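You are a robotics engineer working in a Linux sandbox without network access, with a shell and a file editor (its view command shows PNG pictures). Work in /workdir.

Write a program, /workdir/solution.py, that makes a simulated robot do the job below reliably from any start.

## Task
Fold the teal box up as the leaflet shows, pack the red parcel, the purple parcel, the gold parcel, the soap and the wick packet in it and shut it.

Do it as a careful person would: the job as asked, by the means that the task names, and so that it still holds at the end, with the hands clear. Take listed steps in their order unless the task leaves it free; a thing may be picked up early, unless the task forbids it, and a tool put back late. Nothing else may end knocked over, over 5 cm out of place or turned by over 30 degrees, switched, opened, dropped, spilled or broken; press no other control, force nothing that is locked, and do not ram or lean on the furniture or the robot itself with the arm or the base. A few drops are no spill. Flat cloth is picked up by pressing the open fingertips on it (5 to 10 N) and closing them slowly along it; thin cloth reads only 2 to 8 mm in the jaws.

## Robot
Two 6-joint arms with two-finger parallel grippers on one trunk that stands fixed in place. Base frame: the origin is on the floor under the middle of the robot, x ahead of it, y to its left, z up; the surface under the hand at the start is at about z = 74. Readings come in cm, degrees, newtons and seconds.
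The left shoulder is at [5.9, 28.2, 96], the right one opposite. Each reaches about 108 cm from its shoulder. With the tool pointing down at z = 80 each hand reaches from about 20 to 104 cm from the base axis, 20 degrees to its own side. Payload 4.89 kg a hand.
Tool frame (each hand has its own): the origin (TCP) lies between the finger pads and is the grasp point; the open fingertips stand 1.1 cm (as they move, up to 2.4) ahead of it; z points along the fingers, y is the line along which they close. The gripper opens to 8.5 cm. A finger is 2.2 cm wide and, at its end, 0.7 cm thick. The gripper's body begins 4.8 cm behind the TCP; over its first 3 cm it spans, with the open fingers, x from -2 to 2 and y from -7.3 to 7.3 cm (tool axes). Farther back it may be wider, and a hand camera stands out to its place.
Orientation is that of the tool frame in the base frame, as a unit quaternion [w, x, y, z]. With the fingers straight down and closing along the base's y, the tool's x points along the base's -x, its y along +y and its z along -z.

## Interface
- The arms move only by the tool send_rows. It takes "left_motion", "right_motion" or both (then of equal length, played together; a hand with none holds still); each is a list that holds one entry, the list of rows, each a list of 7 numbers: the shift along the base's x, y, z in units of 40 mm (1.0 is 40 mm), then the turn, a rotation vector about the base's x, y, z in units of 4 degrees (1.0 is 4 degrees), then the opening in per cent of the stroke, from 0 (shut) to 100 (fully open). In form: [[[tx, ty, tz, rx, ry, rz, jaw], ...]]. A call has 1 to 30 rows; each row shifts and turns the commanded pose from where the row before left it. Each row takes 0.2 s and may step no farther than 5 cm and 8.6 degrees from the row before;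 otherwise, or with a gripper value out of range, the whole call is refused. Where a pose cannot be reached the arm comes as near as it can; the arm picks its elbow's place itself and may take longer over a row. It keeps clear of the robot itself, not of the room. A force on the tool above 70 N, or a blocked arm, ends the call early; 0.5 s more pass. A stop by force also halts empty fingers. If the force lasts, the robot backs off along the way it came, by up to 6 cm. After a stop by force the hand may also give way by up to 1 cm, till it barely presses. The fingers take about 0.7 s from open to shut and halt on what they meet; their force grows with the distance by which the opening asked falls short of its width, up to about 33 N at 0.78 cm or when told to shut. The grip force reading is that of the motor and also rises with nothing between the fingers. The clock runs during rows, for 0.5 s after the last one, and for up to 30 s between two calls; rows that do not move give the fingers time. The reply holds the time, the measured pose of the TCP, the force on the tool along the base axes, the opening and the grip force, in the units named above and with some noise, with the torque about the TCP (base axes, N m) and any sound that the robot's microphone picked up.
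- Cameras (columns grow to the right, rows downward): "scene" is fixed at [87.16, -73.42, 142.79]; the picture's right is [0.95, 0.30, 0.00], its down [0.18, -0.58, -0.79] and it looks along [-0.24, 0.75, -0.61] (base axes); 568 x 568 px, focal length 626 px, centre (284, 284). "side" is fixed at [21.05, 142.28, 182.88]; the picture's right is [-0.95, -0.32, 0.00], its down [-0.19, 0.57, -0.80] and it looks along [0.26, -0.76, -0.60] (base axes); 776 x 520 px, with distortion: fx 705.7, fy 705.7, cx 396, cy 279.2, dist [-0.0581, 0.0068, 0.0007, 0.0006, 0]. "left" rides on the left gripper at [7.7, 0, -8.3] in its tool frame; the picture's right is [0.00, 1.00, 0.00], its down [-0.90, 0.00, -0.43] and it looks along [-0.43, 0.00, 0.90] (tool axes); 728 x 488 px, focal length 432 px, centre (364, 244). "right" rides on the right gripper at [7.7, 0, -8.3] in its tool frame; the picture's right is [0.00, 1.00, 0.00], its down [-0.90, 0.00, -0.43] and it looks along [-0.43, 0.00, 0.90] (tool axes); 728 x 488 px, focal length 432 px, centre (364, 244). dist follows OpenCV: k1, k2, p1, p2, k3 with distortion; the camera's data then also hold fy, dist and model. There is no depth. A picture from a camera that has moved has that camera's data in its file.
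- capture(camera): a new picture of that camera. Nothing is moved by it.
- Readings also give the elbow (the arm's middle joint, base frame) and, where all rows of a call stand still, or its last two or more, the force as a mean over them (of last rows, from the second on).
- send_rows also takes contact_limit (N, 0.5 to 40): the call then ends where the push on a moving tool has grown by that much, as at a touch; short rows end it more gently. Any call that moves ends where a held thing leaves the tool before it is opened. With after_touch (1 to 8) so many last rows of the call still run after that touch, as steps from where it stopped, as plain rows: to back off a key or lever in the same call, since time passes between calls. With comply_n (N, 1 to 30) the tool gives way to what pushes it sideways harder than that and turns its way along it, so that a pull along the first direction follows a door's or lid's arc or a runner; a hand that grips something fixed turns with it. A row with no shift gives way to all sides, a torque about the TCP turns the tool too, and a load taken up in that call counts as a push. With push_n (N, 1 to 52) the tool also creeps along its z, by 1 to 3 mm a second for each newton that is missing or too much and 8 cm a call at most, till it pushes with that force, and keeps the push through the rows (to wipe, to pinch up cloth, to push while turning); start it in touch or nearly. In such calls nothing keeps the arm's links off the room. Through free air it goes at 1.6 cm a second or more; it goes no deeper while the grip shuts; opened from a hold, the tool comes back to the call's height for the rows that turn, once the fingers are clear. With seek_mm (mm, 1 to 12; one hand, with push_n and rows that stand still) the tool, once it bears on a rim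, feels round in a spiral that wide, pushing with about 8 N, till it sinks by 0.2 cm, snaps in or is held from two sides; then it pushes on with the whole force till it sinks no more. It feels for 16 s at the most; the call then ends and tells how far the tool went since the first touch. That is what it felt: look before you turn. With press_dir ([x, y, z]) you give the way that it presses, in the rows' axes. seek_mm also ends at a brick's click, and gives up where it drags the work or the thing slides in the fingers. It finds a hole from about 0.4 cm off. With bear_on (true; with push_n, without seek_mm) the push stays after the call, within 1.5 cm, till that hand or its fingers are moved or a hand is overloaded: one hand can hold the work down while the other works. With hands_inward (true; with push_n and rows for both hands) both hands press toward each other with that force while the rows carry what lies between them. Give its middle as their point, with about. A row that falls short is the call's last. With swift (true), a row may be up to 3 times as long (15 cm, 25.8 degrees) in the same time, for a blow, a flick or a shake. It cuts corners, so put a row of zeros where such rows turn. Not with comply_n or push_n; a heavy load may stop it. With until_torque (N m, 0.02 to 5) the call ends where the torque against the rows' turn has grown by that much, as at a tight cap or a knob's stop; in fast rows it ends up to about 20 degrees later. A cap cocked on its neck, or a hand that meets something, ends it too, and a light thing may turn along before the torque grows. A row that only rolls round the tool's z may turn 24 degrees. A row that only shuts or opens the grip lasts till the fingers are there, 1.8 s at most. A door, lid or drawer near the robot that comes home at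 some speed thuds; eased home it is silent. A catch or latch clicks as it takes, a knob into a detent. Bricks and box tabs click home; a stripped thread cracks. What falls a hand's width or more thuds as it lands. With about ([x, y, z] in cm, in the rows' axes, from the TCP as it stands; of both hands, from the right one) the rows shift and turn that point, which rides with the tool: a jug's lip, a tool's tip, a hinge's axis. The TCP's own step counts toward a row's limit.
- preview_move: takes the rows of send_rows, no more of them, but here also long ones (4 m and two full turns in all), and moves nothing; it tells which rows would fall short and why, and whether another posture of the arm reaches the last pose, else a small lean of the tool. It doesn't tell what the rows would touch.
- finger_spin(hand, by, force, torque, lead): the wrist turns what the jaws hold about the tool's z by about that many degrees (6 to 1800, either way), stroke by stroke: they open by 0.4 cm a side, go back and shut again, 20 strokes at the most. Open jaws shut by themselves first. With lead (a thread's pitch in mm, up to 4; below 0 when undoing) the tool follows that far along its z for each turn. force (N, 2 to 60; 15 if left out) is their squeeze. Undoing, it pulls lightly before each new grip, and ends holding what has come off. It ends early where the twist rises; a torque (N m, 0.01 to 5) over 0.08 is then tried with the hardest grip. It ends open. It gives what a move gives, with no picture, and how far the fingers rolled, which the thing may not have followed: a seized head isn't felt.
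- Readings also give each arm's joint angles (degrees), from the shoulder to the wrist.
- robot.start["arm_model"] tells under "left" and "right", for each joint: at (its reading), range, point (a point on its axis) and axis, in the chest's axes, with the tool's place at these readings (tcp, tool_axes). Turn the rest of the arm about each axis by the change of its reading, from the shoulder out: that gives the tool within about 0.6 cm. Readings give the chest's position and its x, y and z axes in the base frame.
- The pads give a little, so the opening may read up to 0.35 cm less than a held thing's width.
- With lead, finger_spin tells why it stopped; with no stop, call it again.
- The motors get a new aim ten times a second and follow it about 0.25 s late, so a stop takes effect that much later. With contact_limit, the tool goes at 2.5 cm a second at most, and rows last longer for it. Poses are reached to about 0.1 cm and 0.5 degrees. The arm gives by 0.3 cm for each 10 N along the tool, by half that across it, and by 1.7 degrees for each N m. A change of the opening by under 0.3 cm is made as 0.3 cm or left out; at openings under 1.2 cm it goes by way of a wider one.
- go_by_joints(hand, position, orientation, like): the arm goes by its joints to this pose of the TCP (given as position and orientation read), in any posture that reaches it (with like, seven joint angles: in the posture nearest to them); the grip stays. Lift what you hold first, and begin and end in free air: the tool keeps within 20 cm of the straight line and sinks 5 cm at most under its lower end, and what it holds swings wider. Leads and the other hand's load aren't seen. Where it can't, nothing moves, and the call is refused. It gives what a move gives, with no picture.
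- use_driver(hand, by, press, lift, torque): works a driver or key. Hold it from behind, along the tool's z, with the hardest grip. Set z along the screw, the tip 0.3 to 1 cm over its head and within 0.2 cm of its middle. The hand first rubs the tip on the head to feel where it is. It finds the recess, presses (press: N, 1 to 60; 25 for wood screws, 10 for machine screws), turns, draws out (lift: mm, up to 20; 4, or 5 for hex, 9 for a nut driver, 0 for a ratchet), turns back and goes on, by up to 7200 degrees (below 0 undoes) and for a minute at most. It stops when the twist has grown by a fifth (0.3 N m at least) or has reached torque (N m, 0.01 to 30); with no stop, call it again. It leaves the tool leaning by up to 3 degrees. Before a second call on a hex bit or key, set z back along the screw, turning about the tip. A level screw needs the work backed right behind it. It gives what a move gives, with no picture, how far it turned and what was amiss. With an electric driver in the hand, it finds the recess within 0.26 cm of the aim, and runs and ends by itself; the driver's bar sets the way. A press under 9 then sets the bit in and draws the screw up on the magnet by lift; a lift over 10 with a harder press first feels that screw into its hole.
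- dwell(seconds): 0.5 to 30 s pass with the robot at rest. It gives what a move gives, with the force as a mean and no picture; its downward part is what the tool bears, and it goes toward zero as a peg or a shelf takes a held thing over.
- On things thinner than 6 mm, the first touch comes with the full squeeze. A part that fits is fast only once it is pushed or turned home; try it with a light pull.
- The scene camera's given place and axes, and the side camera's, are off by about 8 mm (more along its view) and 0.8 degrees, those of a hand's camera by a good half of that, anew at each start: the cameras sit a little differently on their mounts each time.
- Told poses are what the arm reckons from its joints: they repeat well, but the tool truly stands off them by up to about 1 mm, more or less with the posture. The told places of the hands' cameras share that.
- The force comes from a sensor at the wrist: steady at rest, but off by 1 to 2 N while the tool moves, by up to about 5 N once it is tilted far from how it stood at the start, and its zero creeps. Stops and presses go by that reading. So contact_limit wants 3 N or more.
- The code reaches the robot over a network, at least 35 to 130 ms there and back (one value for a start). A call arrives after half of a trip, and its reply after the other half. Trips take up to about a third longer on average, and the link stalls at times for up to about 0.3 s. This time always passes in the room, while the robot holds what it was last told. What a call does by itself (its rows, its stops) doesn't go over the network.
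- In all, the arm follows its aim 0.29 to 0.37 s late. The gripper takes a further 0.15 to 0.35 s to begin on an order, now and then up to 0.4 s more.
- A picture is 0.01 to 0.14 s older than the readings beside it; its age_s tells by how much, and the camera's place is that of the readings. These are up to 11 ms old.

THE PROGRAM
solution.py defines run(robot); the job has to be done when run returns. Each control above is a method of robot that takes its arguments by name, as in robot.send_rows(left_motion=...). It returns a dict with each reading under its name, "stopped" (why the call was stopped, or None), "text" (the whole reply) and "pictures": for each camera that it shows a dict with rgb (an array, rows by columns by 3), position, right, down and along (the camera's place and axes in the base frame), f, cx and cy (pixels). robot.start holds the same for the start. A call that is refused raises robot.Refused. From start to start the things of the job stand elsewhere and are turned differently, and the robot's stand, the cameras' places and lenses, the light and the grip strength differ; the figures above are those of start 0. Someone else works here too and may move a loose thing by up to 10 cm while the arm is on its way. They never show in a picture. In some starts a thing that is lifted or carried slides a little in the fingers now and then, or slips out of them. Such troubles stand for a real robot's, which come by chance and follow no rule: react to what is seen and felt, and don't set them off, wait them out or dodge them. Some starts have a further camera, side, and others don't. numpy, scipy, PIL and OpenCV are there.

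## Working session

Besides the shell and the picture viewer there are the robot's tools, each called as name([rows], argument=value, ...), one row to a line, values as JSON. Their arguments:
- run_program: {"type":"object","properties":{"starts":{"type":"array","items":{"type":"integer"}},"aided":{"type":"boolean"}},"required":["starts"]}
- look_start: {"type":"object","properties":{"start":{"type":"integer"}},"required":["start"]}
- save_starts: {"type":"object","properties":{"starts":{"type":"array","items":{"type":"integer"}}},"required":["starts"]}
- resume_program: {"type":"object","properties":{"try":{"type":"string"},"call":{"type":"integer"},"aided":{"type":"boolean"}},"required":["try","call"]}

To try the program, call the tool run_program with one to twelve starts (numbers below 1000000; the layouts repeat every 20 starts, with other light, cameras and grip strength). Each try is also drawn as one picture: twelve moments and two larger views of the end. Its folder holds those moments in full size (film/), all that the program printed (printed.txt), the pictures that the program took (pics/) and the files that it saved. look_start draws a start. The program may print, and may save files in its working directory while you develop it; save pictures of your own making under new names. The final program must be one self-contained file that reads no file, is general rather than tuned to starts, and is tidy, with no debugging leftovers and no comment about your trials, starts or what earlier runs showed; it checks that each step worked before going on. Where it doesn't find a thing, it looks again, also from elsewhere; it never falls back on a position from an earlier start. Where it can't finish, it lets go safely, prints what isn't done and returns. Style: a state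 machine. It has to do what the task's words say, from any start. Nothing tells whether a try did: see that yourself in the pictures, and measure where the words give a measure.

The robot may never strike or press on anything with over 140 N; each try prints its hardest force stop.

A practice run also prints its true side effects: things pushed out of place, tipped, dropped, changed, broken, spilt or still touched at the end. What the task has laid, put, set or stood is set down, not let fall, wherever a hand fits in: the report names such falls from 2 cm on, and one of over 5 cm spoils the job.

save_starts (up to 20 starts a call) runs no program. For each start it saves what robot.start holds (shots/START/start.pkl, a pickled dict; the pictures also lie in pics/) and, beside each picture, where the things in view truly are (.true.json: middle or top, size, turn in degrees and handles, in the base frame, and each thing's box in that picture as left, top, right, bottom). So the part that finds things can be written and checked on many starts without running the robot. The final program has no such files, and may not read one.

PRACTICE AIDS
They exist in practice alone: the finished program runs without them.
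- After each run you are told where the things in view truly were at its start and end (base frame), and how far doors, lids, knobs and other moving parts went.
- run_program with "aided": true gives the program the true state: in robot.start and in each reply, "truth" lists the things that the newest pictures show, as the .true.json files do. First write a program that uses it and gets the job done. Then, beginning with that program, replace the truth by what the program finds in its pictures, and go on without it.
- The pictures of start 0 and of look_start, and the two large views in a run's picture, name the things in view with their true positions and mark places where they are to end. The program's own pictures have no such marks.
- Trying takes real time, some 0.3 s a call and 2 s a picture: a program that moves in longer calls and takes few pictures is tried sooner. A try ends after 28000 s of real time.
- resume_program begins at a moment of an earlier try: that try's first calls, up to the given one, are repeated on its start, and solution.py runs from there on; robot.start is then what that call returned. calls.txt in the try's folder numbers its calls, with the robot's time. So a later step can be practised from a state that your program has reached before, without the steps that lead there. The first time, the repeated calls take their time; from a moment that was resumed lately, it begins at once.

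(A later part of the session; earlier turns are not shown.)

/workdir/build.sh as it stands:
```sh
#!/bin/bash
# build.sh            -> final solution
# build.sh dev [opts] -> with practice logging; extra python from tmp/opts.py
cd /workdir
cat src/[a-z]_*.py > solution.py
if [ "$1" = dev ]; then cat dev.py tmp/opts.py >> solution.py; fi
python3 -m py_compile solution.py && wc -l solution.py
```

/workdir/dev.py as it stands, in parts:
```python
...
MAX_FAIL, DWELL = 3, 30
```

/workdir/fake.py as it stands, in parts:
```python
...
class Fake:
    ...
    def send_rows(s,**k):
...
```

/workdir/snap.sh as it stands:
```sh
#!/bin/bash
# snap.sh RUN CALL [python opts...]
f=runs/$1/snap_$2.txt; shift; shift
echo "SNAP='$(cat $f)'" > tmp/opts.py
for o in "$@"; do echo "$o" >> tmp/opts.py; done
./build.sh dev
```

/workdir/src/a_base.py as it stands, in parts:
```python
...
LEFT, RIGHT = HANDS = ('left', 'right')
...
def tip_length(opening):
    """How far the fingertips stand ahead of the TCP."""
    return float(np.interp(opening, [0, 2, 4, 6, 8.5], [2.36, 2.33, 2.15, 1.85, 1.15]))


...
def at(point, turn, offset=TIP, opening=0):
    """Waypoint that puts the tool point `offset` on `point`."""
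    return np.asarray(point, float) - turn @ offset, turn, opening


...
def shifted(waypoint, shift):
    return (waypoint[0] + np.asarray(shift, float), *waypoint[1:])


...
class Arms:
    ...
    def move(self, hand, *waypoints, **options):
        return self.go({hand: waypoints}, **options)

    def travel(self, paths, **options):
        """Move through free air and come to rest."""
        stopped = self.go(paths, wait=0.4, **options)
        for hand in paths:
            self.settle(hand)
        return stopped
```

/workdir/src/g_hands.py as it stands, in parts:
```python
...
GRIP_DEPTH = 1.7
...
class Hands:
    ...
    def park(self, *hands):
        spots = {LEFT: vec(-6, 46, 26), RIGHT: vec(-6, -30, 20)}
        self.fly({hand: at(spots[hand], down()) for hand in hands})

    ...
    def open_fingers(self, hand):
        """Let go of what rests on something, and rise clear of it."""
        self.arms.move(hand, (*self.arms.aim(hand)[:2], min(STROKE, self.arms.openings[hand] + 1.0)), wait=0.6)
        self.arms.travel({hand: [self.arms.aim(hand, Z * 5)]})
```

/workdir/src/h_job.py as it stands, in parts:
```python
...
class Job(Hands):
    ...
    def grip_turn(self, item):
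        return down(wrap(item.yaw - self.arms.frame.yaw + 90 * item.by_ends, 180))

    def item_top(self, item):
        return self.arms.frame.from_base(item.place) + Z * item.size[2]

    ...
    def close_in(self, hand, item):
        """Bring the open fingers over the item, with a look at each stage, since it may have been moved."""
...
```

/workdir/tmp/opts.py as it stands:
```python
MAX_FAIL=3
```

run_program(starts=[60,63,64,65,66,67], aided=true)

```text
start 60: the program ran to its end; ended at 930 s after 364 calls; force stops 0; side effects: gift red broken; picture: runs/046_start60/film.png
truly, at the start (base frame, cm): teal box middle [66.7, -0.2, 74.1], turned 29.0 degrees; red parcel middle [48.6, -34.2, 75.7], turned 106.0 degrees; teal box inside top [66.6, -0.1, 74.3], turned 29.0 degrees; purple parcel middle [81.2, -25.4, 75.7], turned 69.0 degrees; gold parcel middle [57.2, 43.7, 75.7], turned 24.0 degrees; soap middle [57.7, -29.7, 75.5], turned -87.0 degrees; wick packet middle [72.4, 37.7, 75.5], turned 23.0 degrees; teal box lid middle [54.8, 21.5, 74.1], turned to 0.0 degrees (shut 90.0, open 0.0); teal box lid flap middle [49.2, 31.7, 74.1], turned to 0.0 degrees (shut 90.0, open 0.0); teal box left lid wing middle [42.7, 15.2, 74.1], turned to 0.0 degrees (shut 90.0, open 0.0); teal box back wall middle [60.6, 10.8, 74.1], turned to -0.0 degrees (shut 90.0, open 0.0); teal box right lid wing middle [66.6, 28.3, 74.1], turned to 0.0 degrees (shut 90.0, open 0.0); teal box left front ear middle [60.0, -18.4, 74.1], turned to 0.0 degrees (shut 90.0, open 0.0); teal box left back ear middle [47.8, 3.8, 74.1], turned to 0.0 degrees (shut 90.0, open 0.0); teal box left side middle [53.9, -7.3, 74.1], turned to 0.0 degrees (shut 90.0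, open 0.0); teal box right back ear middle [73.4, 17.8, 74.1], turned to 0.0 degrees (shut 90.0, open 0.0)
truly, at the end (base frame, cm): teal box middle [64.3, -3.0, 74.1], turned 26.0 degrees; red parcel middle [71.5, -1.8, 76.0], turned 116.0 degrees; purple parcel middle [65.2, -5.0, 76.0], turned 116.0 degrees; gold parcel middle [58.9, -7.9, 76.0], turned -64.0 degrees; soap middle [65.6, 4.5, 75.8], turned -154.0 degrees; wick packet middle [57.4, 1.0, 75.8], turned 28.0 degrees; teal box wall top middle [68.6, -11.9, 79.1], turned to 83.5 degrees (shut 90.0, open 0.0); teal box left front ear middle [60.2, -15.9, 76.6], turned to 89.6 degrees (shut 90.0, open 0.0); teal box front wall middle [68.7, -12.2, 76.6], turned to 89.4 degrees (shut 90.0, open 0.0); teal box inner wall middle [68.4, -11.5, 76.7], turned to 95.6 degrees (shut 90.0, open 0.0); teal box lid flap middle [68.1, -10.8, 76.6], turned to 102.7 degrees (shut 90.0, open 0.0); teal box lid middle [64.1, -2.6, 78.8], turned to 90.8 degrees (shut 90.0, open 0.0); teal box left lid wing middle [53.6, -8.0, 76.9], turned to 87.8 degrees (shut 90.0, open 0.0); teal box left side middle [53.3, -8.3, 76.6], turned to 89.5 degrees (shut 90.0, open 0.0); teal box right lid wing middle [74.4, 2.1, 76.9], turned to 100.9 degrees (shut 90.0, open 0.0); teal box right side middle [75.3, 2.3, 76.6], turned to 89.5 degrees (shut 90.0, open 0.0)
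truly, parts that move: teal box lid turns from 90 (shut) to 0 (open) degrees: 0 at the start, -2.7 to 90.8 on the way, 90.8 at the end; teal box lid flap turns from 90 (shut) to 0 (open) degrees: 0 at the start, 0 to 172 on the way, 102.7 at the end; teal box left lid wing turns from 90 (shut) to 0 (open) degrees: 0 at the start, 0 to 87.8 on the way, 87.8 at the end; teal box back wall turns from 90 (shut) to 0 (open) degrees: -0 at the start, -0.8 to 90.7 on the way, 90.7 at the end; teal box right lid wing turns from 90 (shut) to 0 (open) degrees: 0 at the start, 0 to 170.8 on the way, 100.9 at the end; teal box left front ear turns from 90 (shut) to 0 (open) degrees: 0 at the start, -51.2 to 149.5 on the way, 89.6 at the end; teal box left back ear turns from 90 (shut) to 0 (open) degrees: 0 at the start, -51.1 to 165.5 on the way, 97.7 at the end; teal box left side turns from 90 (shut) to 0 (open) degrees: 0 at the start, 0 to 152.4 on the way, 89.5 at the end
== survey #0 == fold_sides #9   drag left [-3.99  1.05  0.  ]
  look#25 r 62.5 -1.4 28.8 q1.00 [1. 1.] err[-0.03  0.  ] 0.2 t0 
  look#47 r 62.6 -1.2 28.8 q0.97 [87. 91.] err[ 0.04 -0.08] 0.2 t0 fside=87 nside=91
== fold_front_ears #47   ear 89  ear 89== fold_front_wall #61 == seat_front_wall #80   look#82 r 62.6 -1.2 28.9 q0.82 [106.] err[0.04 0.03] 0.1 t0 front=90
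    #84 ['heard: click, click']
== fold_back_ears #85   ear 98  ear 98== raise_back_wall #106   look#108 l 62.6 -1.2 29.2 q1.00 [-0.] err[ 0.03 -0.06] -0.2 t0 
  look#121 l 62.7 -1.5 28.7 q0.95 [32.] err[0.11 0.06] 0.3 t0 back=33
== lay_lid_open #121   look#129 l 62.8 -1.3 28.9 q1.00 [-0.] err[ 0.   -0.04] 0.1 t0 
== pack #129 !! #154 the fingers missed the red parcel
    flap=1 lid=-1 top=82 inner=97 nbear=98
== pack #159 !! #182 the fingers missed the red parcel
    flap=1 lid=-1 top=82 inner=97 nbear=98
== pack #187 grip True 2.2 == pack #216 grip True 2.8 == pack #231 grip True 2.3 == pack #246 grip True 17.9 == pack #261   spot#266 wick True [27.36 28.62] -6 err[-0.47  0.68] 0 z75.5
grip True 3.5 == fold_lid_edges #276   look#285 l 62.8 -1.3 28.9 q0.99 [-0.  0. -2.] err[ 0.04 -0.03] 0.1 t0 flap=1
  look#314 l 62.8 -1.4 28.5 q0.98 [102.  45. 104.] err[ 0.07 -0.12] -0.5 t0 fwing=101 nwing=41 flap=103
== bring_lid_up #314   look#324 l 62.8 -1.5 28.5 q0.97 [-0.] err[ 0.11 -0.1 ] -0.5 t0 
  look#335 l 63.0 -1.9 28.3 q0.92 [36.] err[0.25 0.01] -0.3 t0 
== shut_lid #335   look#344 r 63.3 -1.8 28.2 q0.95 [92. 26.] err[-0.06 -0.  ] -0.2 t0 lid=27 back=91
  look#359 r 64.3 -3.0 25.7 q0.92 [90. 90.] err[ 0.03 -0.02] 0.3 t0 nwing=88 lid=91
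  look#361 r 64.3 -3.0 25.6 q0.95 [88. 90.] err[-0.   -0.02] 0.4 t0 nwing=88 lid=91
END t930 fwing=101 nwing=88 flap=103 lid=91 top=84 inner=96

start 63: the program ran to its end; ended at 563 s after 222 calls; force stops 0; side effects: gift purple broken; picture: runs/046_start63/film.png
truly, at the start (base frame, cm): teal box middle [65.2, -18.8, 74.1], turned -3.0 degrees; red parcel middle [53.9, -52.8, 75.7], turned 68.0 degrees; teal box inside top [65.2, -18.6, 74.3], turned -3.0 degrees; purple parcel middle [66.2, -48.6, 75.7], turned 27.0 degrees; gold parcel middle [54.7, 26.3, 75.7], turned 5.0 degrees; soap middle [89.0, -38.0, 75.5], turned -102.0 degrees; wick packet middle [69.1, 32.1, 75.5], turned 55.0 degrees; teal box left front ear middle [50.0, -30.7, 74.1], turned to 0.0 degrees (shut 90.0, open 0.0); teal box inner wall middle [64.3, -36.9, 74.1], turned to 0.0 degrees (shut 90.0, open 0.0); teal box wall top middle [64.4, -34.2, 74.1], turned to -0.0 degrees (shut 90.0, open 0.0); teal box front wall middle [64.6, -31.4, 74.1], turned to -0.0 degrees (shut 90.0, open 0.0); teal box lid flap middle [67.2, 17.6, 74.1], turned to 0.0 degrees (shut 90.0, open 0.0); teal box left side middle [50.6, -18.0, 74.1], turned to 0.0 degrees (shut 90.0, open 0.0); teal box lid middle [66.5, 5.9, 74.1], turned to 0.0 degrees (shut 90.0, open 0.0); teal box left lid wing middle [52.9, 7.0, 74.1], turned to 0.0 degrees (shut 90.0, open 0.0); teal box right lid wing middle [80.2, 5.5, 74.1], turned to 0.0 degrees (shut 90.0, open 0.0)
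truly, at the end (base frame, cm): teal box middle [65.7, -16.8, 74.1], turned -3.0 degrees; red parcel middle [72.6, -19.3, 76.0], turned 87.0 degrees; teal box inside top [65.7, -16.7, 74.3], turned -3.0 degrees; purple parcel middle [66.2, -48.6, 75.7], turned 27.0 degrees; gold parcel middle [54.7, 26.3, 75.7], turned 5.0 degrees; soap middle [89.0, -38.0, 75.5], turned -102.0 degrees; wick packet middle [69.1, 32.1, 75.5], turned 55.0 degrees; teal box front wall middle [65.1, -27.0, 76.6], turned to 89.5 degrees (shut 90.0, open 0.0); teal box wall top middle [65.2, -26.7, 79.1], turned to 82.1 degrees (shut 90.0, open 0.0); teal box inner wall middle [65.2, -26.3, 76.7], turned to 97.0 degrees (shut 90.0, open 0.0); teal box right front ear middle [74.4, -27.2, 76.7], turned to 89.6 degrees (shut 90.0, open 0.0); teal box left front ear middle [55.9, -26.1, 76.6], turned to 89.6 degrees (shut 90.0, open 0.0); teal box lid flap middle [67.8, 19.5, 74.2], turned to 1.4 degrees (shut 90.0, open 0.0); teal box right side middle [77.9, -17.6, 76.6], turned to 88.8 degrees (shut 90.0, open 0.0); teal box left side middle [53.6, -16.1, 76.6], turned to 89.9 degrees (shut 90.0, open 0.0); teal box lid middle [67.2, 7.8, 74.2], turned to -1.0 degrees (shut 90.0, open 0.0)
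truly, parts that move: teal box left front ear turns from 90 (shut) to 0 (open) degrees: 0 at the start, -45.5 to 149.4 on the way, 89.6 at the end; teal box inner wall turns from 90 (shut) to 0 (open) degrees: 0 at the start, 0 to 106.4 on the way, 97 at the end; teal box wall top turns from 90 (shut) to 0 (open) degrees: -0 at the start, -0 to 97.9 on the way, 82.1 at the end; teal box front wall turns from 90 (shut) to 0 (open) degrees: -0 at the start, -0 to 91.1 on the way, 89.5 at the end; teal box lid flap turns from 90 (shut) to 0 (open) degrees: 0 at the start, 0 to 2 on the way, 1.4 at the end; teal box left side turns from 90 (shut) to 0 (open) degrees: 0 at the start, 0 to 150.9 on the way, 89.9 at the end; teal box lid turns from 90 (shut) to 0 (open) degrees: 0 at the start, -2.7 to 10.5 on the way, -1 at the end; teal box left lid wing turns from 90 (shut) to 0 (open) degrees: 0 at the start, 0 to 0 on the way, 0 at the end
== survey #0 == fold_sides #9   look#18 r 65.2 -18.8 -3.1 q0.99 [1. 1.] err[-0.03  0.02] 0.1 t0 
  look#40 r 65.4 -18.8 -3.0 q1.00 [88. 91.] err[0.05 0.05] -0.0 t0 fside=87 nside=90
== fold_front_ears #40   ear 88  ear 88== fold_front_wall #54 == seat_front_wall #73   look#75 r 65.4 -18.8 -3.1 q1.00 [90.] err[0.01 0.01] 0.1 t0 front=90
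    #77 ['heard: click, click']
== fold_back_ears #78   drag right [-0.1  2.   0. ]
  ear 96  ear 99== raise_back_wall #106   look#108 l 65.6 -16.7 -2.9 q0.99 [0.] err[ 0.06 -0.09] -0.1 t0 
  look#120 l 65.6 -16.9 -3.2 q0.95 [31.] err[ 0.16 -0.02] 0.2 t0 back=32
== lay_lid_open #120   look#128 l 65.7 -16.8 -3.2 q0.99 [0.] err[ 0.06 -0.01] 0.2 t0 
== pack #128 grip True 3.3 == pack #144 !! #169 the fingers missed the purple parcel
    flap=1 lid=-1 top=82 inner=97
== pack #171 !! #194 the fingers missed the purple parcel
    flap=1 lid=-1 top=82 inner=97
== pack #196 !! #219 the fingers missed the purple parcel
    flap=1 lid=-1 top=82 inner=97
Not done, from "pack" on: the fingers missed the purple parcel
END t563 flap=1 lid=-1 top=82 inner=97

start 64: the program ran to its end; ended at 863 s after 342 calls; force stops 0; side effects: gift red broken; picture: runs/046_start64/film.png
truly, at the start (base frame, cm): teal box middle [71.1, -19.1, 74.1], turned 7.0 degrees; red parcel middle [67.2, -50.2, 75.7], turned -96.0 degrees; teal box inside top [71.0, -18.9, 74.3], turned 7.0 degrees; purple parcel middle [74.9, -48.3, 75.7], turned -95.0 degrees; gold parcel middle [74.3, 33.3, 75.7], turned -79.0 degrees; soap middle [83.3, -49.5, 75.5], turned -144.0 degrees; wick packet middle [62.7, 31.1, 75.5], turned -98.0 degrees; teal box lid flap middle [66.9, 17.0, 74.1], turned to 0.0 degrees (shut 90.0, open 0.0); teal box left lid wing middle [54.7, 4.2, 74.1], turned to 0.0 degrees (shut 90.0, open 0.0); teal box lid middle [68.2, 5.5, 74.1], turned to 0.0 degrees (shut 90.0, open 0.0); teal box left front ear middle [58.0, -33.4, 74.1], turned to 0.0 degrees (shut 90.0, open 0.0); teal box left side middle [56.5, -20.8, 74.1], turned to 0.0 degrees (shut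 90.0, open 0.0); teal box front wall middle [72.5, -31.7, 74.1], turned to -0.0 degrees (shut 90.0, open 0.0); teal box wall top middle [72.8, -34.4, 74.1], turned to -0.0 degrees (shut 90.0, open 0.0); teal box left back ear middle [55.1, -8.3, 74.1], turned to 0.0 degrees (shut 90.0, open 0.0); teal box inner wall middle [73.1, -37.1, 74.1], turned to 0.0 degrees (shut 90.0, open 0.0)
truly, at the end (base frame, cm): teal box middle [68.2, -18.7, 74.1], turned 5.0 degrees; red parcel middle [75.3, -20.2, 76.0], turned -86.0 degrees; teal box inside top [68.2, -18.6, 74.3], turned 5.0 degrees; purple parcel middle [68.3, -20.8, 76.0], turned -86.0 degrees; gold parcel middle [61.3, -21.3, 76.0], turned -86.0 degrees; soap middle [72.2, -12.3, 75.8], turned -175.0 degrees; wick packet middle [63.2, -13.1, 75.8], turned -177.0 degrees; teal box wall top middle [68.9, -28.6, 79.1], turned to 82.7 degrees (shut 90.0, open 0.0); teal box left front ear middle [59.7, -29.3, 76.6], turned to 89.6 degrees (shut 90.0, open 0.0); teal box front wall middle [69.0, -28.9, 76.6], turned to 89.5 degrees (shut 90.0, open 0.0); teal box inner wall middle [68.9, -28.2, 76.7], turned to 96.4 degrees (shut 90.0, open 0.0); teal box lid flap middle [68.9, -27.4, 76.5], turned to 102.6 degrees (shut 90.0, open 0.0); teal box lid middle [68.1, -18.3, 78.8], turned to 91.0 degrees (shut 90.0, open 0.0); teal box left lid wing middle [56.4, -19.5, 76.8], turned to 87.8 degrees (shut 90.0, open 0.0); teal box left side middle [56.0, -19.7, 76.6], turned to 89.5 degrees (shut 90.0, open 0.0); teal box right lid wing middle [79.5, -17.7, 76.9], turned to 100.0 degrees (shut 90.0, open 0.0)
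truly, parts that move: teal box lid flap turns from 90 (shut) to 0 (open) degrees: 0 at the start, 0 to 172 on the way, 102.6 at the end; teal box left lid wing turns from 90 (shut) to 0 (open) degrees: 0 at the start, -1.5 to 90.1 on the way, 87.8 at the end; teal box lid turns from 90 (shut) to 0 (open) degrees: 0 at the start, -2.7 to 91 on the way, 91 at the end; teal box left front ear turns from 90 (shut) to 0 (open) degrees: 0 at the start, -47 to 152.3 on the way, 89.6 at the end; teal box left side turns from 90 (shut) to 0 (open) degrees: 0 at the start, -0.1 to 151.3 on the way, 89.5 at the end; teal box front wall turns from 90 (shut) to 0 (open) degrees: -0 at the start, -0 to 91.3 on the way, 89.5 at the end; teal box wall top turns from 90 (shut) to 0 (open) degrees: -0 at the start, -0 to 97.6 on the way, 82.7 at the end; teal box left back ear turns from 90 (shut) to 0 (open) degrees: 0 at the start, -47 to 165.1 on the way, 97.3 at the end
== survey #0 == fold_sides #9   look#12 r 71.0 -19.1 6.4 q0.83  err[ 0.13 -0.01] 0.6 t0 
  drag left [-2.76  2.32  0.  ]
  look#19 r 67.6 -16.9 6.0 q0.81  err[ 0.11 -0.08] -0.0 t0 
  look#25 r 67.6 -17.0 6.1 q0.84 [1. 2.] err[ 0.09 -0.05] -0.1 t0 
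  look#47 r 67.7 -16.9 6.1 q0.77 [87. 91.] err[ 0.15 -0.09] -0.1 t0 fside=87 nside=90
== fold_front_ears #47   look#49 r 67.7 -16.9 6.1 q0.78  err[ 0.14 -0.11] -0.1 t0 fside=87 ffear=-13 nfear=-24 fbear=-13 nbear=-24
  look#61 r 67.8 -17.0 6.1 q0.72  err[0.04 0.  ] -0.1 t0 fside=83 nside=85 ffear=88 fbear=-13 nbear=-24
  ear 88  ear 90== fold_front_wall #61 == seat_front_wall #81   look#83 r 67.7 -17.1 6.0 q0.66 [112.] err[0.03 0.05] -0.0 t0 front=90
    #85 ['heard: click, click']
== fold_back_ears #86   look#95 l 67.6 -17.0 6.1 q0.78  err[ 0.14 -0.14] -0.1 t0 top=81 inner=98 fbear=-13
  ear 96  ear 99== raise_back_wall #107   look#109 l 67.7 -16.9 6.2 q0.90 [0.] err[ 0.04 -0.19] -0.2 t0 
  look#121 l 67.7 -17.0 5.9 q0.94 [32.] err[ 0.14 -0.18] 0.1 t0 back=32
== lay_lid_open #121   look#129 l 67.8 -17.0 5.9 q0.99 [0.] err[ 0.04 -0.22] 0.1 t0 
== pack #129 !! #154 the fingers missed the red parcel
    flap=1 lid=-1 top=81 inner=98
== pack #159 grip True 2.3 == pack #188 grip True 3.3 == pack #203 grip True 3.0 == pack #218 grip True 18.7 == pack #233   spot#238 wick True [-0.33 48.07] 78 err[0.16 0.31] -2 z75.5
grip True 3.4 == fold_lid_edges #248   look#251 r 67.7 -17.2 5.7 q0.75  err[ 0.07 -0.04] 0.3 t0 flap=1 top=81 inner=98 fbear=95 nbear=98
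  look#257 l 67.7 -17.0 5.8 q0.98 [ 1.  1. -0.] err[ 0.05 -0.21] 0.2 t0 flap=1
  look#287 l 67.8 -17.2 5.9 q0.89 [100.  45. 104.] err[ 0.18 -0.15] 0.1 t0 fwing=100 nwing=42 flap=103
== bring_lid_up #287   look#291 r 67.9 -17.3 5.9 q0.73  err[ 0.13 -0.03] 0.1 t0 flap=103 top=81 inner=98 fbear=95 nbear=98
  look#297 l 67.8 -17.1 6.0 q0.87 [0.] err[ 0.19 -0.2 ] 0.0 t0 
  look#309 l 67.8 -17.6 5.6 q0.72 [36.] err[ 0.27 -0.09] 0.4 t0 
== shut_lid #309     fit 0.48
    fit 0.54
  look#320 r 68.0 -17.7 5.5 q0.77 [91. 27.] err[0.07 0.  ] 0.5 t0 lid=27 back=91
    fit 0.59
    fit 0.54
  look#337 r 68.1 -18.8 4.5 q0.69 [90. 90.] err[0.12 0.05] 0.5 t0 nwing=88 lid=91
  look#339 r 68.1 -18.7 4.3 q0.72 [94. 90.] err[0.07 0.04] 0.7 t0 nwing=88 lid=91
END t863 fwing=100 nwing=88 flap=103 lid=91 top=83 inner=96

start 65: the program ran to its end; ended at 565 s after 219 calls; force stops 0; side effects: gift pack is still touched; picture: runs/046_start65/film.png
truly, at the start (base frame, cm): teal box middle [71.8, -16.0, 74.1], turned -17.0 degrees; red parcel middle [94.2, -35.3, 75.7], turned 129.0 degrees; teal box inside top [71.8, -15.8, 74.3], turned -17.0 degrees; purple parcel middle [68.1, -43.4, 75.7], turned 116.0 degrees; gold parcel middle [60.4, 33.7, 75.7], turned -146.0 degrees; soap middle [57.0, -52.3, 75.5], turned 128.0 degrees; wick packet middle [87.2, 32.5, 75.5], turned -157.0 degrees; teal box left lid wing middle [65.9, 11.9, 74.1], turned to 0.0 degrees (shut 90.0, open 0.0); teal box left back ear middle [61.4, 0.2, 74.1], turned to 0.0 degrees (shut 90.0, open 0.0); teal box inner wall middle [66.6, -33.4, 74.1], turned to 0.0 degrees (shut 90.0, open 0.0); teal box wall top middle [67.4, -30.7, 74.1], turned to -0.0 degrees (shut 90.0, open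 0.0); teal box left front ear middle [54.2, -24.0, 74.1], turned to 0.0 degrees (shut 90.0, open 0.0); teal box front wall middle [68.2, -28.1, 74.1], turned to -0.0 degrees (shut 90.0, open 0.0); teal box left side middle [57.8, -11.8, 74.1], turned to 0.0 degrees (shut 90.0, open 0.0); teal box lid middle [78.8, 7.7, 74.1], turned to 0.0 degrees (shut 90.0, open 0.0); teal box back wall middle [75.4, -3.9, 74.1], turned to -0.0 degrees (shut 90.0, open 0.0)
truly, at the end (base frame, cm): teal box middle [63.6, -13.2, 74.1], turned -25.0 degrees; red parcel middle [94.2, -35.3, 75.7], turned 129.0 degrees; teal box inside top [63.7, -13.1, 74.3], turned -25.0 degrees; purple parcel middle [68.1, -43.4, 75.7], turned 116.0 degrees; gold parcel middle [60.4, 33.7, 75.7], turned -146.0 degrees; soap middle [57.0, -52.3, 75.5], turned 128.0 degrees; wick packet middle [87.2, 32.5, 75.5], turned -157.0 degrees; teal box inner wall middle [59.6, -21.8, 76.7], turned to 96.0 degrees (shut 90.0, open 0.0); teal box wall top middle [59.4, -22.1, 79.1], turned to 83.1 degrees (shut 90.0, open 0.0); teal box front wall middle [59.3, -22.4, 76.6], turned to 89.4 degrees (shut 90.0, open 0.0); teal box right side middle [74.6, -18.4, 76.6], turned to 88.8 degrees (shut 90.0, open 0.0); teal box left side middle [52.6, -8.0, 76.6], turned to 88.9 degrees (shut 90.0, open 0.0); teal box right front ear middle [67.8, -26.1, 76.7], turned to 89.6 degrees (shut 90.0, open 0.0); teal box back wall middle [68.8, -2.2, 75.6], turned to 36.1 degrees (shut 90.0, open 0.0); teal box right back ear middle [76.2, -8.7, 76.6], turned to 97.3 degrees (shut 90.0, open 0.0); teal box left back ear middle [59.2, -0.5, 76.6], turned to 95.3 degrees (shut 90.0, open 0.0)
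truly, parts that move: teal box left lid wing turns from 90 (shut) to 0 (open) degrees: 0 at the start, 0 to 0 on the way, 0 at the end; teal box left back ear turns from 90 (shut) to 0 (open) degrees: 0 at the start, -38.8 to 161.6 on the way, 95.3 at the end; teal box inner wall turns from 90 (shut) to 0 (open) degrees: 0 at the start, 0 to 108.7 on the way, 96 at the end; teal box wall top turns from 90 (shut) to 0 (open) degrees: -0 at the start, -0 to 97.6 on the way, 83.1 at the end; teal box left front ear turns from 90 (shut) to 0 (open) degrees: 0 at the start, -38.9 to 151.2 on the way, 89.6 at the end; teal box front wall turns from 90 (shut) to 0 (open) degrees: -0 at the start, -0 to 91.6 on the way, 89.4 at the end; teal box left side turns from 90 (shut) to 0 (open) degrees: 0 at the start, 0 to 149.2 on the way, 88.9 at the end; teal box lid turns from 90 (shut) to 0 (open) degrees: 0 at the start, 0 to 14.3 on the way, 10.6 at the end
== survey #0 !! #9 the flat box is not to be seen
    
== survey #11 !! #20 the flat box is not to be seen
    
== survey #22 == fold_sides #31   drag left [0.1  3.16 0.  ]
  look#47 r 72.8 -13.0 -17.0 q0.93 [3. 0.] err[ 0.07 -0.07] 0.0 t0 
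  look#70 r 73.0 -13.0 -17.2 q0.78 [87. 90.] err[ 0.08 -0.11] 0.2 t0 fside=87 nside=89
== fold_front_ears #70   look#84 r 72.9 -13.0 -17.3 q0.67  err[ 0.12 -0.1 ] 0.3 t0 fside=83 nside=84 ffear=88 fbear=-13 nbear=-19
  ear 88  ear 90== fold_front_wall #84 == seat_front_wall #103   look#105 r 72.8 -13.0 -17.6 q0.97 [89.] err[ 0.01 -0.15] 0.6 t0 front=90
    #107 ['heard: click, click']
== fold_back_ears #108   look#111 l 72.9 -13.1 -17.3 q0.70  err[-0.02 -0.19] 0.3 t0 top=83 fbear=-13 nbear=-19
  drag right [-7.76 -8.7   0.  ]
  look#118 l 62.4 -19.2 -24.2 q0.76  err[-0.14 -0.15] 0.2 t0 top=83 inner=96 nbear=-19
  drag right [-1.23  2.74  0.  ]
  look#125 l 62.5 -16.1 -24.8 q0.83  err[-0.1  -0.23] -0.2 t0 top=83 inner=96 fbear=-13 nbear=-19
  drag right [0.49 1.33 0.  ]
  look#132 l 63.6 -15.2 -23.3 q0.84  err[-0.06 -0.16] 0.3 t0 top=83 inner=96 fbear=-13 nbear=-19
  look#138 l 63.6 -15.2 -23.3 q0.62  err[-0.09 -0.16] 0.3 t0 top=83 inner=96 fbear=-13
  look#150 l 63.6 -15.2 -23.3 q0.81  err[-0.06 -0.17] 0.3 t0 top=83 inner=96 fbear=98
  ear 100  ear 97== raise_back_wall #150   look#152 l 63.7 -15.2 -23.3 q0.82 [-0.] err[-0.09 -0.18] 0.3 t0 
    fit 0.58
    fit 0.00
    fit 0.56
    fit 0.55
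!! #167 the box does not look as it should
    back=30 top=83 inner=96 fbear=97 nbear=95
== raise_back_wall #169   drag right [-0.8   1.83  0.  ]
  look#179 l 63.6 -13.1 -25.1 q0.77  err[-0.04 -0.17] 0.1 t0 lid=2 back=30 top=83 inner=96 fbear=97 nbear=95
  look#185 l 63.5 -13.1 -25.2 q0.67 [32.] err[ 0.1  -0.06] 0.2 t0 back=30
    fit 0.18
    fit 0.00
    fit 0.56
    fit 0.20
!! #195 the box does not look as it should
    back=34 top=83 inner=96 fbear=97 nbear=95
== raise_back_wall #197   look#200 l 63.6 -13.1 -25.3 q0.77  err[-0.03 -0.15] 0.3 t0 flap=1 lid=3 back=34 fbear=97 nbear=95
  look#206 l 63.8 -12.8 -25.4 q0.62 [37.] err[-0.04 -0.45] 0.4 t0 back=34
    fit 0.53
    fit 0.00
    fit 0.56
    fit 0.07
!! #216 the box does not look as it should
    back=36 top=83 inner=96 fbear=97 nbear=95
Not done, from "raise_back_wall" on: the box does not look as it should
END t564 back=36 top=83 inner=96 fbear=97 nbear=95

start 66: the program ran to its end; ended at 894 s after 342 calls; force stops 1, the hardest at 70 N; side effects: gift gold broken; picture: runs/046_start66/film.png
truly, at the start (base frame, cm): teal box middle [59.5, -12.4, 74.1], turned 5.0 degrees; red parcel middle [47.0, -41.9, 75.7], turned -46.0 degrees; teal box inside top [59.4, -12.2, 74.3], turned 5.0 degrees; purple parcel middle [59.7, -40.9, 75.7], turned 83.0 degrees; gold parcel middle [56.8, 43.7, 75.7], turned 16.0 degrees; soap middle [69.0, -40.5, 75.5], turned -156.0 degrees; wick packet middle [73.2, 35.0, 75.5], turned 163.0 degrees; teal box lid middle [57.4, 12.3, 74.1], turned to 0.0 degrees (shut 90.0, open 0.0); teal box inner wall middle [60.9, -30.4, 74.1], turned to 0.0 degrees (shut 90.0, open 0.0); teal box wall top middle [60.7, -27.7, 74.1], turned to -0.0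 degrees (shut 90.0, open 0.0); teal box left lid wing middle [43.8, 11.5, 74.1], turned to 0.0 degrees (shut 90.0, open 0.0); teal box left front ear middle [45.9, -26.2, 74.1], turned to 0.0 degrees (shut 90.0, open 0.0); teal box front wall middle [60.5, -24.9, 74.1], turned to -0.0 degrees (shut 90.0, open 0.0); teal box lid flap middle [56.5, 23.9, 74.1], turned to 0.0 degrees (shut 90.0, open 0.0); teal box back wall middle [58.4, 0.2, 74.1], turned to -0.0 degrees (shut 90.0, open 0.0); teal box right lid wing middle [71.0, 13.7, 74.1], turned to 0.0 degrees (shut 90.0, open 0.0)
truly, at the end (base frame, cm): teal box middle [62.4, -9.5, 74.1], turned 0.0 degrees; red parcel middle [69.4, -11.3, 76.0], turned -91.0 degrees; teal box inside top [62.4, -9.3, 74.3], turned 0.0 degrees; purple parcel middle [62.4, -11.6, 76.0], turned 89.0 degrees; gold parcel middle [55.3, -11.4, 76.0], turned 89.0 degrees; soap middle [67.1, -3.3, 75.8], turned 180.0 degrees; wick packet middle [58.0, -3.4, 75.8], turned 179.0 degrees; teal box wall top middle [62.3, -19.3, 79.1], turned to 84.0 degrees (shut 90.0, open 0.0); teal box left front ear middle [53.1, -19.2, 76.6], turned to 89.6 degrees (shut 90.0, open 0.0); teal box front wall middle [62.3, -19.6, 76.6], turned to 89.4 degrees (shut 90.0, open 0.0); teal box inner wall middle [62.3, -18.9, 76.7], turned to 95.1 degrees (shut 90.0, open 0.0); teal box lid flap middle [62.3, -18.1, 76.4], turned to 102.6 degrees (shut 90.0, open 0.0); teal box lid middle [62.4, -9.0, 78.7], turned to 91.3 degrees (shut 90.0, open 0.0); teal box left lid wing middle [50.6, -9.2, 76.8], turned to 87.8 degrees (shut 90.0, open 0.0); teal box left side middle [50.2, -9.4, 76.6], turned to 89.6 degrees (shut 90.0, open 0.0); teal box right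 lid wing middle [73.7, -9.4, 76.8], turned to 100.8 degrees (shut 90.0, open 0.0)
truly, parts that move: teal box lid turns from 90 (shut) to 0 (open) degrees: 0 at the start, -2.7 to 91.3 on the way, 91.3 at the end; teal box inner wall turns from 90 (shut) to 0 (open) degrees: 0 at the start, 0 to 107.5 on the way, 95.1 at the end; teal box wall top turns from 90 (shut) to 0 (open) degrees: -0 at the start, -0 to 97.5 on the way, 84 at the end; teal box left lid wing turns from 90 (shut) to 0 (open) degrees: 0 at the start, 0 to 88.1 on the way, 87.8 at the end; teal box left front ear turns from 90 (shut) to 0 (open) degrees: 0 at the start, -47 to 150.9 on the way, 89.6 at the end; teal box front wall turns from 90 (shut) to 0 (open) degrees: -0 at the start, -0 to 91.4 on the way, 89.4 at the end; teal box lid flap turns from 90 (shut) to 0 (open) degrees: 0 at the start, 0 to 172 on the way, 102.6 at the end; teal box back wall turns from 90 (shut) to 0 (open) degrees: -0 at the start, -0.3 to 90.7 on the way, 90.7 at the end
== survey #0 == fold_sides #21   drag left [3.38 4.75 0.  ]
  look#37 r 62.5 -7.5 2.5 q0.99 [1. 1.] err[-0.07 -0.09] 0.5 t0 
  look#59 r 62.7 -7.4 2.8 q0.98 [87. 91.] err[-0.   -0.14] 0.2 t0 fside=87 nside=90
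== fold_front_ears #59   ear 89  ear 89== fold_front_wall #73 == seat_front_wall #92   look#94 r 62.7 -7.4 2.6 q0.99 [91.] err[-0.05 -0.03] 0.4 t0 front=90
    #96 ['heard: click, click']
== fold_back_ears #97   ear 100  ear 97== raise_back_wall #118   look#120 l 62.7 -7.3 2.5 q1.00 [0.] err[-0.02 -0.11] 0.5 t0 
  look#132 l 62.6 -7.5 2.2 q0.95 [31.] err[ 0.05 -0.01] -0.2 t0 back=32
== lay_lid_open #132   look#140 l 62.8 -7.4 2.2 q1.00 [0.] err[-0.06 -0.09] -0.2 t0 
== pack #140 grip True 2.2 == pack #156 grip True 2.9 == pack #171 grip True 2.8 == pack #199 grip True 18.7 == pack #214   spot#217 wick True [12.35 41.78] -23 err[-0.31  0.19] 4 z75.5
grip True 3.7 == fold_lid_edges #230   look#239 l 62.7 -7.4 2.2 q0.99 [ 1. -1. -1.] err[ 0.03 -0.1 ] -0.2 t0 flap=1
    #250 stopped in row 6 (left hand): the force on the tool passed its limit at 70 N (the readings are from after the stop); the commanded pose is now the measured one
!! #250 stopped in row 6 (left hand): the force on the tool passed its limit at 70 N (the readings are from after the stop); the commanded pose is now the measured one
    fwing=13 flap=1 fbear=98 nbear=96
== fold_lid_edges #252   look#261 l 62.6 -7.4 2.4 q1.00 [16. -1. -2.] err[-0.01 -0.07] 0.6 t0 fwing=13 flap=1
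  look#291 l 62.1 -7.5 1.2 q0.81 [ 97.  54. 104.] err[ 0.33 -0.16] -0.2 t0 fwing=101 nwing=38 flap=103
== bring_lid_up #291   look#301 l 62.3 -7.4 1.0 q0.90 [1.] err[ 0.06 -0.26] -0.0 t0 
  look#313 l 62.3 -8.0 0.4 q0.92 [36.] err[ 0.24 -0.11] 0.6 t0 
== shut_lid #313   look#322 r 62.5 -8.2 0.2 q0.90 [91. 26.] err[-0.12 -0.03] -0.2 t0 lid=26 back=91
  look#337 r 62.4 -9.4 -0.6 q0.93 [90. 90.] err[ 0.02 -0.11] 0.6 t0 nwing=88 lid=91
  look#339 r 62.5 -9.4 -0.8 q0.93 [90. 90.] err[-0.09 -0.09] 0.8 t0 nwing=88 lid=91
END t894 fwing=101 nwing=88 flap=103 lid=91 top=84 inner=95

start 67: the program ran to its end; ended at 622 s after 265 calls; force stops 0; side effects: gift purple broken; gift purple is still touched; picture: runs/046_start67/film.png
truly, at the start (base frame, cm): teal box middle [58.5, -14.7, 74.1], turned 19.0 degrees; red parcel middle [71.7, -40.2, 75.7], turned -59.0 degrees; teal box inside top [58.5, -14.5, 74.3], turned 19.0 degrees; purple parcel middle [45.8, -44.7, 75.7], turned 35.0 degrees; gold parcel middle [42.8, 33.1, 75.7], turned 163.0 degrees; soap middle [62.1, -52.1, 75.5], turned -76.0 degrees; wick packet middle [71.6, 16.5, 75.5], turned 32.0 degrees; teal box lid middle [50.4, 8.7, 74.1], turned to 0.0 degrees (shut 90.0, open 0.0); teal box back wall middle [54.4, -2.7, 74.1], turned to -0.0 degrees (shut 90.0, open 0.0); teal box right lid wing middle [63.2, 13.5, 74.1], turned to 0.0 degrees (shut 90.0, open 0.0); teal box right back ear middle [68.2, 2.0, 74.1], turned to 0.0 degrees (shut 90.0, open 0.0); teal box lid flap middle [46.6, 19.7, 74.1], turned to 0.0 degrees (shut 90.0, open 0.0); teal box left lid wing middle [37.4, 4.5, 74.1], turned to 0.0 degrees (shut 90.0, open 0.0); teal box inner wall middle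 [64.5, -31.8, 74.1], turned to 0.0 degrees (shut 90.0, open 0.0); teal box left back ear middle [40.6, -7.6, 74.1], turned to 0.0 degrees (shut 90.0, open 0.0); teal box wall top middle [63.6, -29.2, 74.1], turned to -0.0 degrees (shut 90.0, open 0.0)
truly, at the end (base frame, cm): teal box middle [63.8, -21.4, 74.1], turned 21.0 degrees; red parcel middle [71.2, -20.8, 76.0], turned -69.0 degrees; teal box inside top [63.8, -21.2, 74.3], turned 21.0 degrees; purple parcel middle [45.6, -44.6, 75.7], turned 35.0 degrees; gold parcel middle [42.8, 33.1, 75.7], turned 163.0 degrees; soap middle [62.1, -52.1, 75.5], turned -76.0 degrees; wick packet middle [71.6, 16.5, 75.5], turned 32.0 degrees; teal box left front ear middle [58.7, -33.8, 76.6], turned to 89.6 degrees (shut 90.0, open 0.0); teal box left side middle [52.5, -25.6, 76.6], turned to 89.9 degrees (shut 90.0, open 0.0); teal box front wall middle [67.4, -30.9, 76.6], turned to 89.5 degrees (shut 90.0, open 0.0); teal box wall top middle [67.3, -30.6, 79.1], turned to 81.5 degrees (shut 90.0, open 0.0); teal box inner wall middle [67.2, -30.2, 76.8], turned to 97.6 degrees (shut 90.0, open 0.0); teal box left back ear middle [51.7, -15.8, 76.6], turned to 96.4 degrees (shut 90.0, open 0.0); teal box lid flap middle [51.0, 12.7, 74.2], turned to 1.4 degrees (shut 90.0, open 0.0); teal box right front ear middle [76.0, -27.3, 76.7], turned to 89.6 degrees (shut 90.0, open 0.0); teal box lid middle [55.1, 1.8, 74.2], turned to -1.0 degrees (shut 90.0, open 0.0)
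truly, parts that move: teal box lid turns from 90 (shut) to 0 (open) degrees: 0 at the start, -2.7 to 10.5 on the way, -1 at the end; teal box back wall turns from 90 (shut) to 0 (open) degrees: -0 at the start, -0.1 to 90.7 on the way, 0.8 at the end; teal box right lid wing turns from 90 (shut) to 0 (open) degrees: 0 at the start, 0 to 0 on the way, 0 at the end; teal box right back ear turns from 90 (shut) to 0 (open) degrees: 0 at the start, -27.9 to 162.7 on the way, 96.4 at the end; teal box lid flap turns from 90 (shut) to 0 (open) degrees: 0 at the start, 0 to 1.9 on the way, 1.4 at the end; teal box left lid wing turns from 90 (shut) to 0 (open) degrees: 0 at the start, 0 to 0.1 on the way, 0 at the end; teal box inner wall turns from 90 (shut) to 0 (open) degrees: 0 at the start, 0 to 106.9 on the way, 97.6 at the end; teal box left back ear turns from 90 (shut) to 0 (open) degrees: 0 at the start, -49.6 to 163.2 on the way, 96.4 at the end
== survey #0 == fold_sides #9   drag left [-0.29  2.22  0.  ]
  look#25 r 57.6 -12.7 19.1 q0.99 [1. 2.] err[-0.04 -0.11] -0.1 t0 
  look#47 r 57.8 -12.6 18.8 q1.00 [87. 91.] err[ 0.11 -0.14] 0.2 t0 fside=87 nside=90
== fold_front_ears #47   ear 88  ear 90== fold_front_wall #61 == seat_front_wall #80   look#82 r 57.8 -12.4 19.0 q0.84 [106.] err[ 0.07 -0.15] -0.0 t0 front=90
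    #84 ['heard: click, click']
== fold_back_ears #85   drag right [ 2.08 -9.2   0.  ]
  ear 98  ear 98== raise_back_wall #113   look#115 l 63.7 -21.1 21.0 q1.00 [-0.] err[-0.02 -0.2 ] 0.0 t0 
  look#127 l 63.9 -21.4 20.7 q0.98 [31.] err[-0.02 -0.02] 0.3 t0 back=31
== lay_lid_open #127   look#135 l 63.9 -21.2 20.7 q0.99 [-0.] err[-0.01 -0.17] 0.3 t0 
== pack #135 !! #154 the red parcel has left the fingers
    flap=1 top=82 inner=98 fbear=96
== pack #156 grip True 2.7 == pack #177 !! #205 the fingers missed the purple parcel
    flap=1 lid=-1 top=82 inner=98 nbear=96
== pack #210 !! #233 the fingers missed the purple parcel
    flap=1 lid=-1 top=82 inner=98 nbear=96
== pack #238 !! #262 the fingers missed the purple parcel
    flap=1 lid=-1 top=82 inner=98 nbear=96
Not done, from "pack" on: the fingers missed the purple parcel
END t622 flap=1 lid=-1 top=82 inner=98 nbear=96
```

```bash
cd /workdir
sed -n 138,150p runs/046_start63/calls.txt | tr '\n' ';'; echo; sed -n 150,170p runs/046_start63/calls.txt | tr '\n' ';'
cat > tmp/exp.py <<'E'
MAX_FAIL=1;DWELL=1
def FIRST(job):
    job.now='x'
    arms=job.arms; R=job.robot.r
    job.park(LEFT)
    def trace(hand,ask,n=16):
        r=R.send_rows(**{hand+'_motion':[[[0,0,0.002,0,0,0,100*ask/8.5]]]}); t0=r['time_s']; arms.openings[hand]=ask
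        out=[(0,r[hand+'_grip_width'],r[hand+'_grip_force'])]
        for k in range(n):
            r=R.preview_move(**{hand+'_motion':[[[0,0,0.002,0,0,0,100*ask/8.5]]]})
            if hand+'_grip_width' not in r: print(r); r=R.capture(camera='scene')
            out.append((r['time_s']-t0,r[hand+'_grip_width'],r[hand+'_grip_force']))
        print(ask,' '.join(f'{t:.1f}:{w:.2f}/{g:.1f}' for t,w,g in out))
    item=job.items[1]
    job.close_in(RIGHT,item)
    turn=job.grip_turn(item)
    gripping = at(job.item_top(item) - Z * GRIP_DEPTH, turn, Z * tip_length(item.width), item.width + 1.8)
    trace(RIGHT,4.82,1); trace(RIGHT,6.6,1)
    return None
E
./snap.sh 046_start63 128 "$(cat tmp/exp.py)"
```

```text
138 393.7 s send_rows;139 397.6 s send_rows;140 401.2 s send_rows;141 403.1 s send_rows;142 404.6 s send_rows;143 406.7 s send_rows;144 406.9 s capture;145 409.4 s send_rows;146 412.8 s send_rows;147 412.9 s capture;148 415.0 s send_rows;149 415.1 s capture;150 416.5 s send_rows;
150 416.5 s send_rows;151 418.2 s send_rows;152 420.0 s send_rows;153 422.0 s send_rows;154 422.9 s send_rows;155 424.2 s send_rows;156 426.1 s send_rows;157 427.6 s send_rows;158 429.7 s send_rows;159 431.2 s send_rows;160 433.3 s send_rows;161 435.1 s send_rows;162 437.2 s send_rows;163 438.9 s send_rows;164 441.0 s send_rows;165 442.3 s send_rows;166 444.5 s send_rows;167 445.4 s send_rows;168 447.1 s send_rows;169 449.2 s send_rows;170 449.3 s capture;1444 solution.py
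```

resume_program(try="046_start63", call=128)

```text
start 63: the program crashed; ended at 389 s after 9 calls; force stops 0; side effects: none; picture: runs/047_start63/film.png
truly, at the start (base frame, cm): teal box middle [65.2, -18.8, 74.1], turned -3.0 degrees; red parcel middle [53.9, -52.8, 75.7], turned 68.0 degrees; teal box inside top [65.2, -18.6, 74.3], turned -3.0 degrees; purple parcel middle [66.2, -48.6, 75.7], turned 27.0 degrees; gold parcel middle [54.7, 26.3, 75.7], turned 5.0 degrees; soap middle [89.0, -38.0, 75.5], turned -102.0 degrees; wick packet middle [69.1, 32.1, 75.5], turned 55.0 degrees; teal box left front ear middle [50.0, -30.7, 74.1], turned to 0.0 degrees (shut 90.0, open 0.0); teal box inner wall middle [64.3, -36.9, 74.1], turned to 0.0 degrees (shut 90.0, open 0.0); teal box wall top middle [64.4, -34.2, 74.1], turned to -0.0 degrees (shut 90.0, open 0.0); teal box front wall middle [64.6, -31.4, 74.1], turned to -0.0 degrees (shut 90.0, open 0.0); teal box lid flap middle [67.2, 17.6, 74.1], turned to 0.0 degrees (shut 90.0, open 0.0); teal box left side middle [50.6, -18.0, 74.1], turned to 0.0 degrees (shut 90.0, open 0.0); teal box lid middle [66.5, 5.9, 74.1], turned to 0.0 degrees (shut 90.0, open 0.0); teal box left lid wing middle [52.9, 7.0, 74.1], turned to 0.0 degrees (shut 90.0, open 0.0); teal box right lid wing middle [80.2, 5.5, 74.1], turned to 0.0 degrees (shut 90.0, open 0.0)
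truly, at the end (base frame, cm): teal box middle [65.7, -16.8, 74.1], turned -3.0 degrees; red parcel middle [53.9, -52.8, 75.7], turned 68.0 degrees; teal box inside top [65.7, -16.7, 74.3], turned -3.0 degrees; purple parcel middle [66.2, -48.6, 75.7], turned 27.0 degrees; gold parcel middle [54.7, 26.3, 75.7], turned 5.0 degrees; soap middle [89.0, -38.0, 75.5], turned -102.0 degrees; wick packet middle [69.1, 32.1, 75.5], turned 55.0 degrees; teal box wall top middle [65.2, -26.7, 79.1], turned to 82.1 degrees (shut 90.0, open 0.0); teal box front wall middle [65.1, -27.0, 76.6], turned to 89.5 degrees (shut 90.0, open 0.0); teal box inner wall middle [65.2, -26.3, 76.7], turned to 97.0 degrees (shut 90.0, open 0.0); teal box right front ear middle [74.4, -27.2, 76.7], turned to 89.6 degrees (shut 90.0, open 0.0); teal box left front ear middle [55.9, -26.1, 76.6], turned to 89.6 degrees (shut 90.0, open 0.0); teal box lid flap middle [67.8, 19.5, 74.2], turned to 1.4 degrees (shut 90.0, open 0.0); teal box right side middle [77.9, -17.6, 76.6], turned to 88.8 degrees (shut 90.0, open 0.0); teal box left side middle [53.6, -16.1, 76.6], turned to 89.9 degrees (shut 90.0, open 0.0); teal box lid middle [67.2, 7.8, 74.2], turned to -0.9 degrees (shut 90.0, open 0.0)
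truly, parts that move: teal box left front ear turns from 90 (shut) to 0 (open) degrees: 0 at the start, -45.5 to 149.4 on the way, 89.6 at the end; teal box inner wall turns from 90 (shut) to 0 (open) degrees: 0 at the start, 0 to 106.4 on the way, 97 at the end; teal box wall top turns from 90 (shut) to 0 (open) degrees: -0 at the start, -0 to 97.9 on the way, 82.1 at the end; teal box front wall turns from 90 (shut) to 0 (open) degrees: -0 at the start, -0 to 91.1 on the way, 89.5 at the end; teal box lid flap turns from 90 (shut) to 0 (open) degrees: 0 at the start, 0 to 2 on the way, 1.4 at the end; teal box left side turns from 90 (shut) to 0 (open) degrees: 0 at the start, 0 to 150.9 on the way, 89.9 at the end; teal box lid turns from 90 (shut) to 0 (open) degrees: 0 at the start, -2.7 to 10.5 on the way, -0.9 at the end; teal box left lid wing turns from 90 (shut) to 0 (open) degrees: 0 at the start, 0 to 0 on the way, 0 at the end
{'stopped': None, 'text': 'every row is in reach', 'every row is in reach': '', 'pictures': {}}
Traceback (most recent call last):
  File "solution.py", line 1405, in run
    if FIRST: state = FIRST(job)
                      ~~~~~^^^^^
  File "solution.py", line 1443, in FIRST
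    trace(RIGHT,4.82,1); trace(RIGHT,6.6,1)
    ~~~~~^^^^^^^^^^^^^^
  File "solution.py", line 1437, in trace
    out.append((r['time_s']-t0,r[hand+'_grip_width'],r[hand+'_grip_force']))
                ~^^^^^^^^^^
KeyError: 'time_s'
```

```bash
cd /workdir && cat > tmp/exp.py <<'E'
MAX_FAIL=1;DWELL=1
def FIRST(job):
    job.now='x'
    arms=job.arms; R=job.robot.r
    job.park(LEFT)
    T=[0]
    def jaw(hand,ask,n=5,dz=0):
        r=R.send_rows(**{hand+'_motion':[[[0,0,dz,0,0,0,100*ask/8.5]]+[[0,0,0,0,0,0,100*ask/8.5]]*(n-1)]}); arms.openings[hand]=ask
        dt=r['time_s']-T[0]; T[0]=r['time_s']
        return f"{r[hand+'_grip_width']:.2f}/{r[hand+'_grip_force']:.1f}({dt:.1f}{'S' if r['stopped'] else ''})"
    print(list(R.capture(camera='scene').keys()))
    for pre in (6.6,5.32):
        print('air',pre,[ (jaw(RIGHT,pre,3),jaw(RIGHT,4.82))[1] for k in range(8)])
    print('air short',[ (jaw(RIGHT,5.32,5),jaw(RIGHT,4.82,1,0.002))[1] for k in range(16)])
    for item,pre in ((job.items[1],5.32),(job.items[0],6.6)):
        job.close_in(RIGHT,item)
        turn=job.grip_turn(item)
        gripping = at(job.item_top(item) - Z * GRIP_DEPTH, turn, Z * tip_length(item.width), item.width + 1.8)
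        arms.travel({RIGHT: [shifted(gripping, Z * 2.6)]})
        arms.move(RIGHT, gripping, contact_limit=4)
        for ask in (4.86,4.82,4.78):
            print(item.name,pre,ask,*[ jaw(RIGHT,pre,3)[-6:]+jaw(RIGHT,ask) for k in range(8)])
        job.open_fingers(RIGHT)
    return None
E
./snap.sh 046_start63 128 "$(cat tmp/exp.py)"
```

```text
1449 solution.py
```

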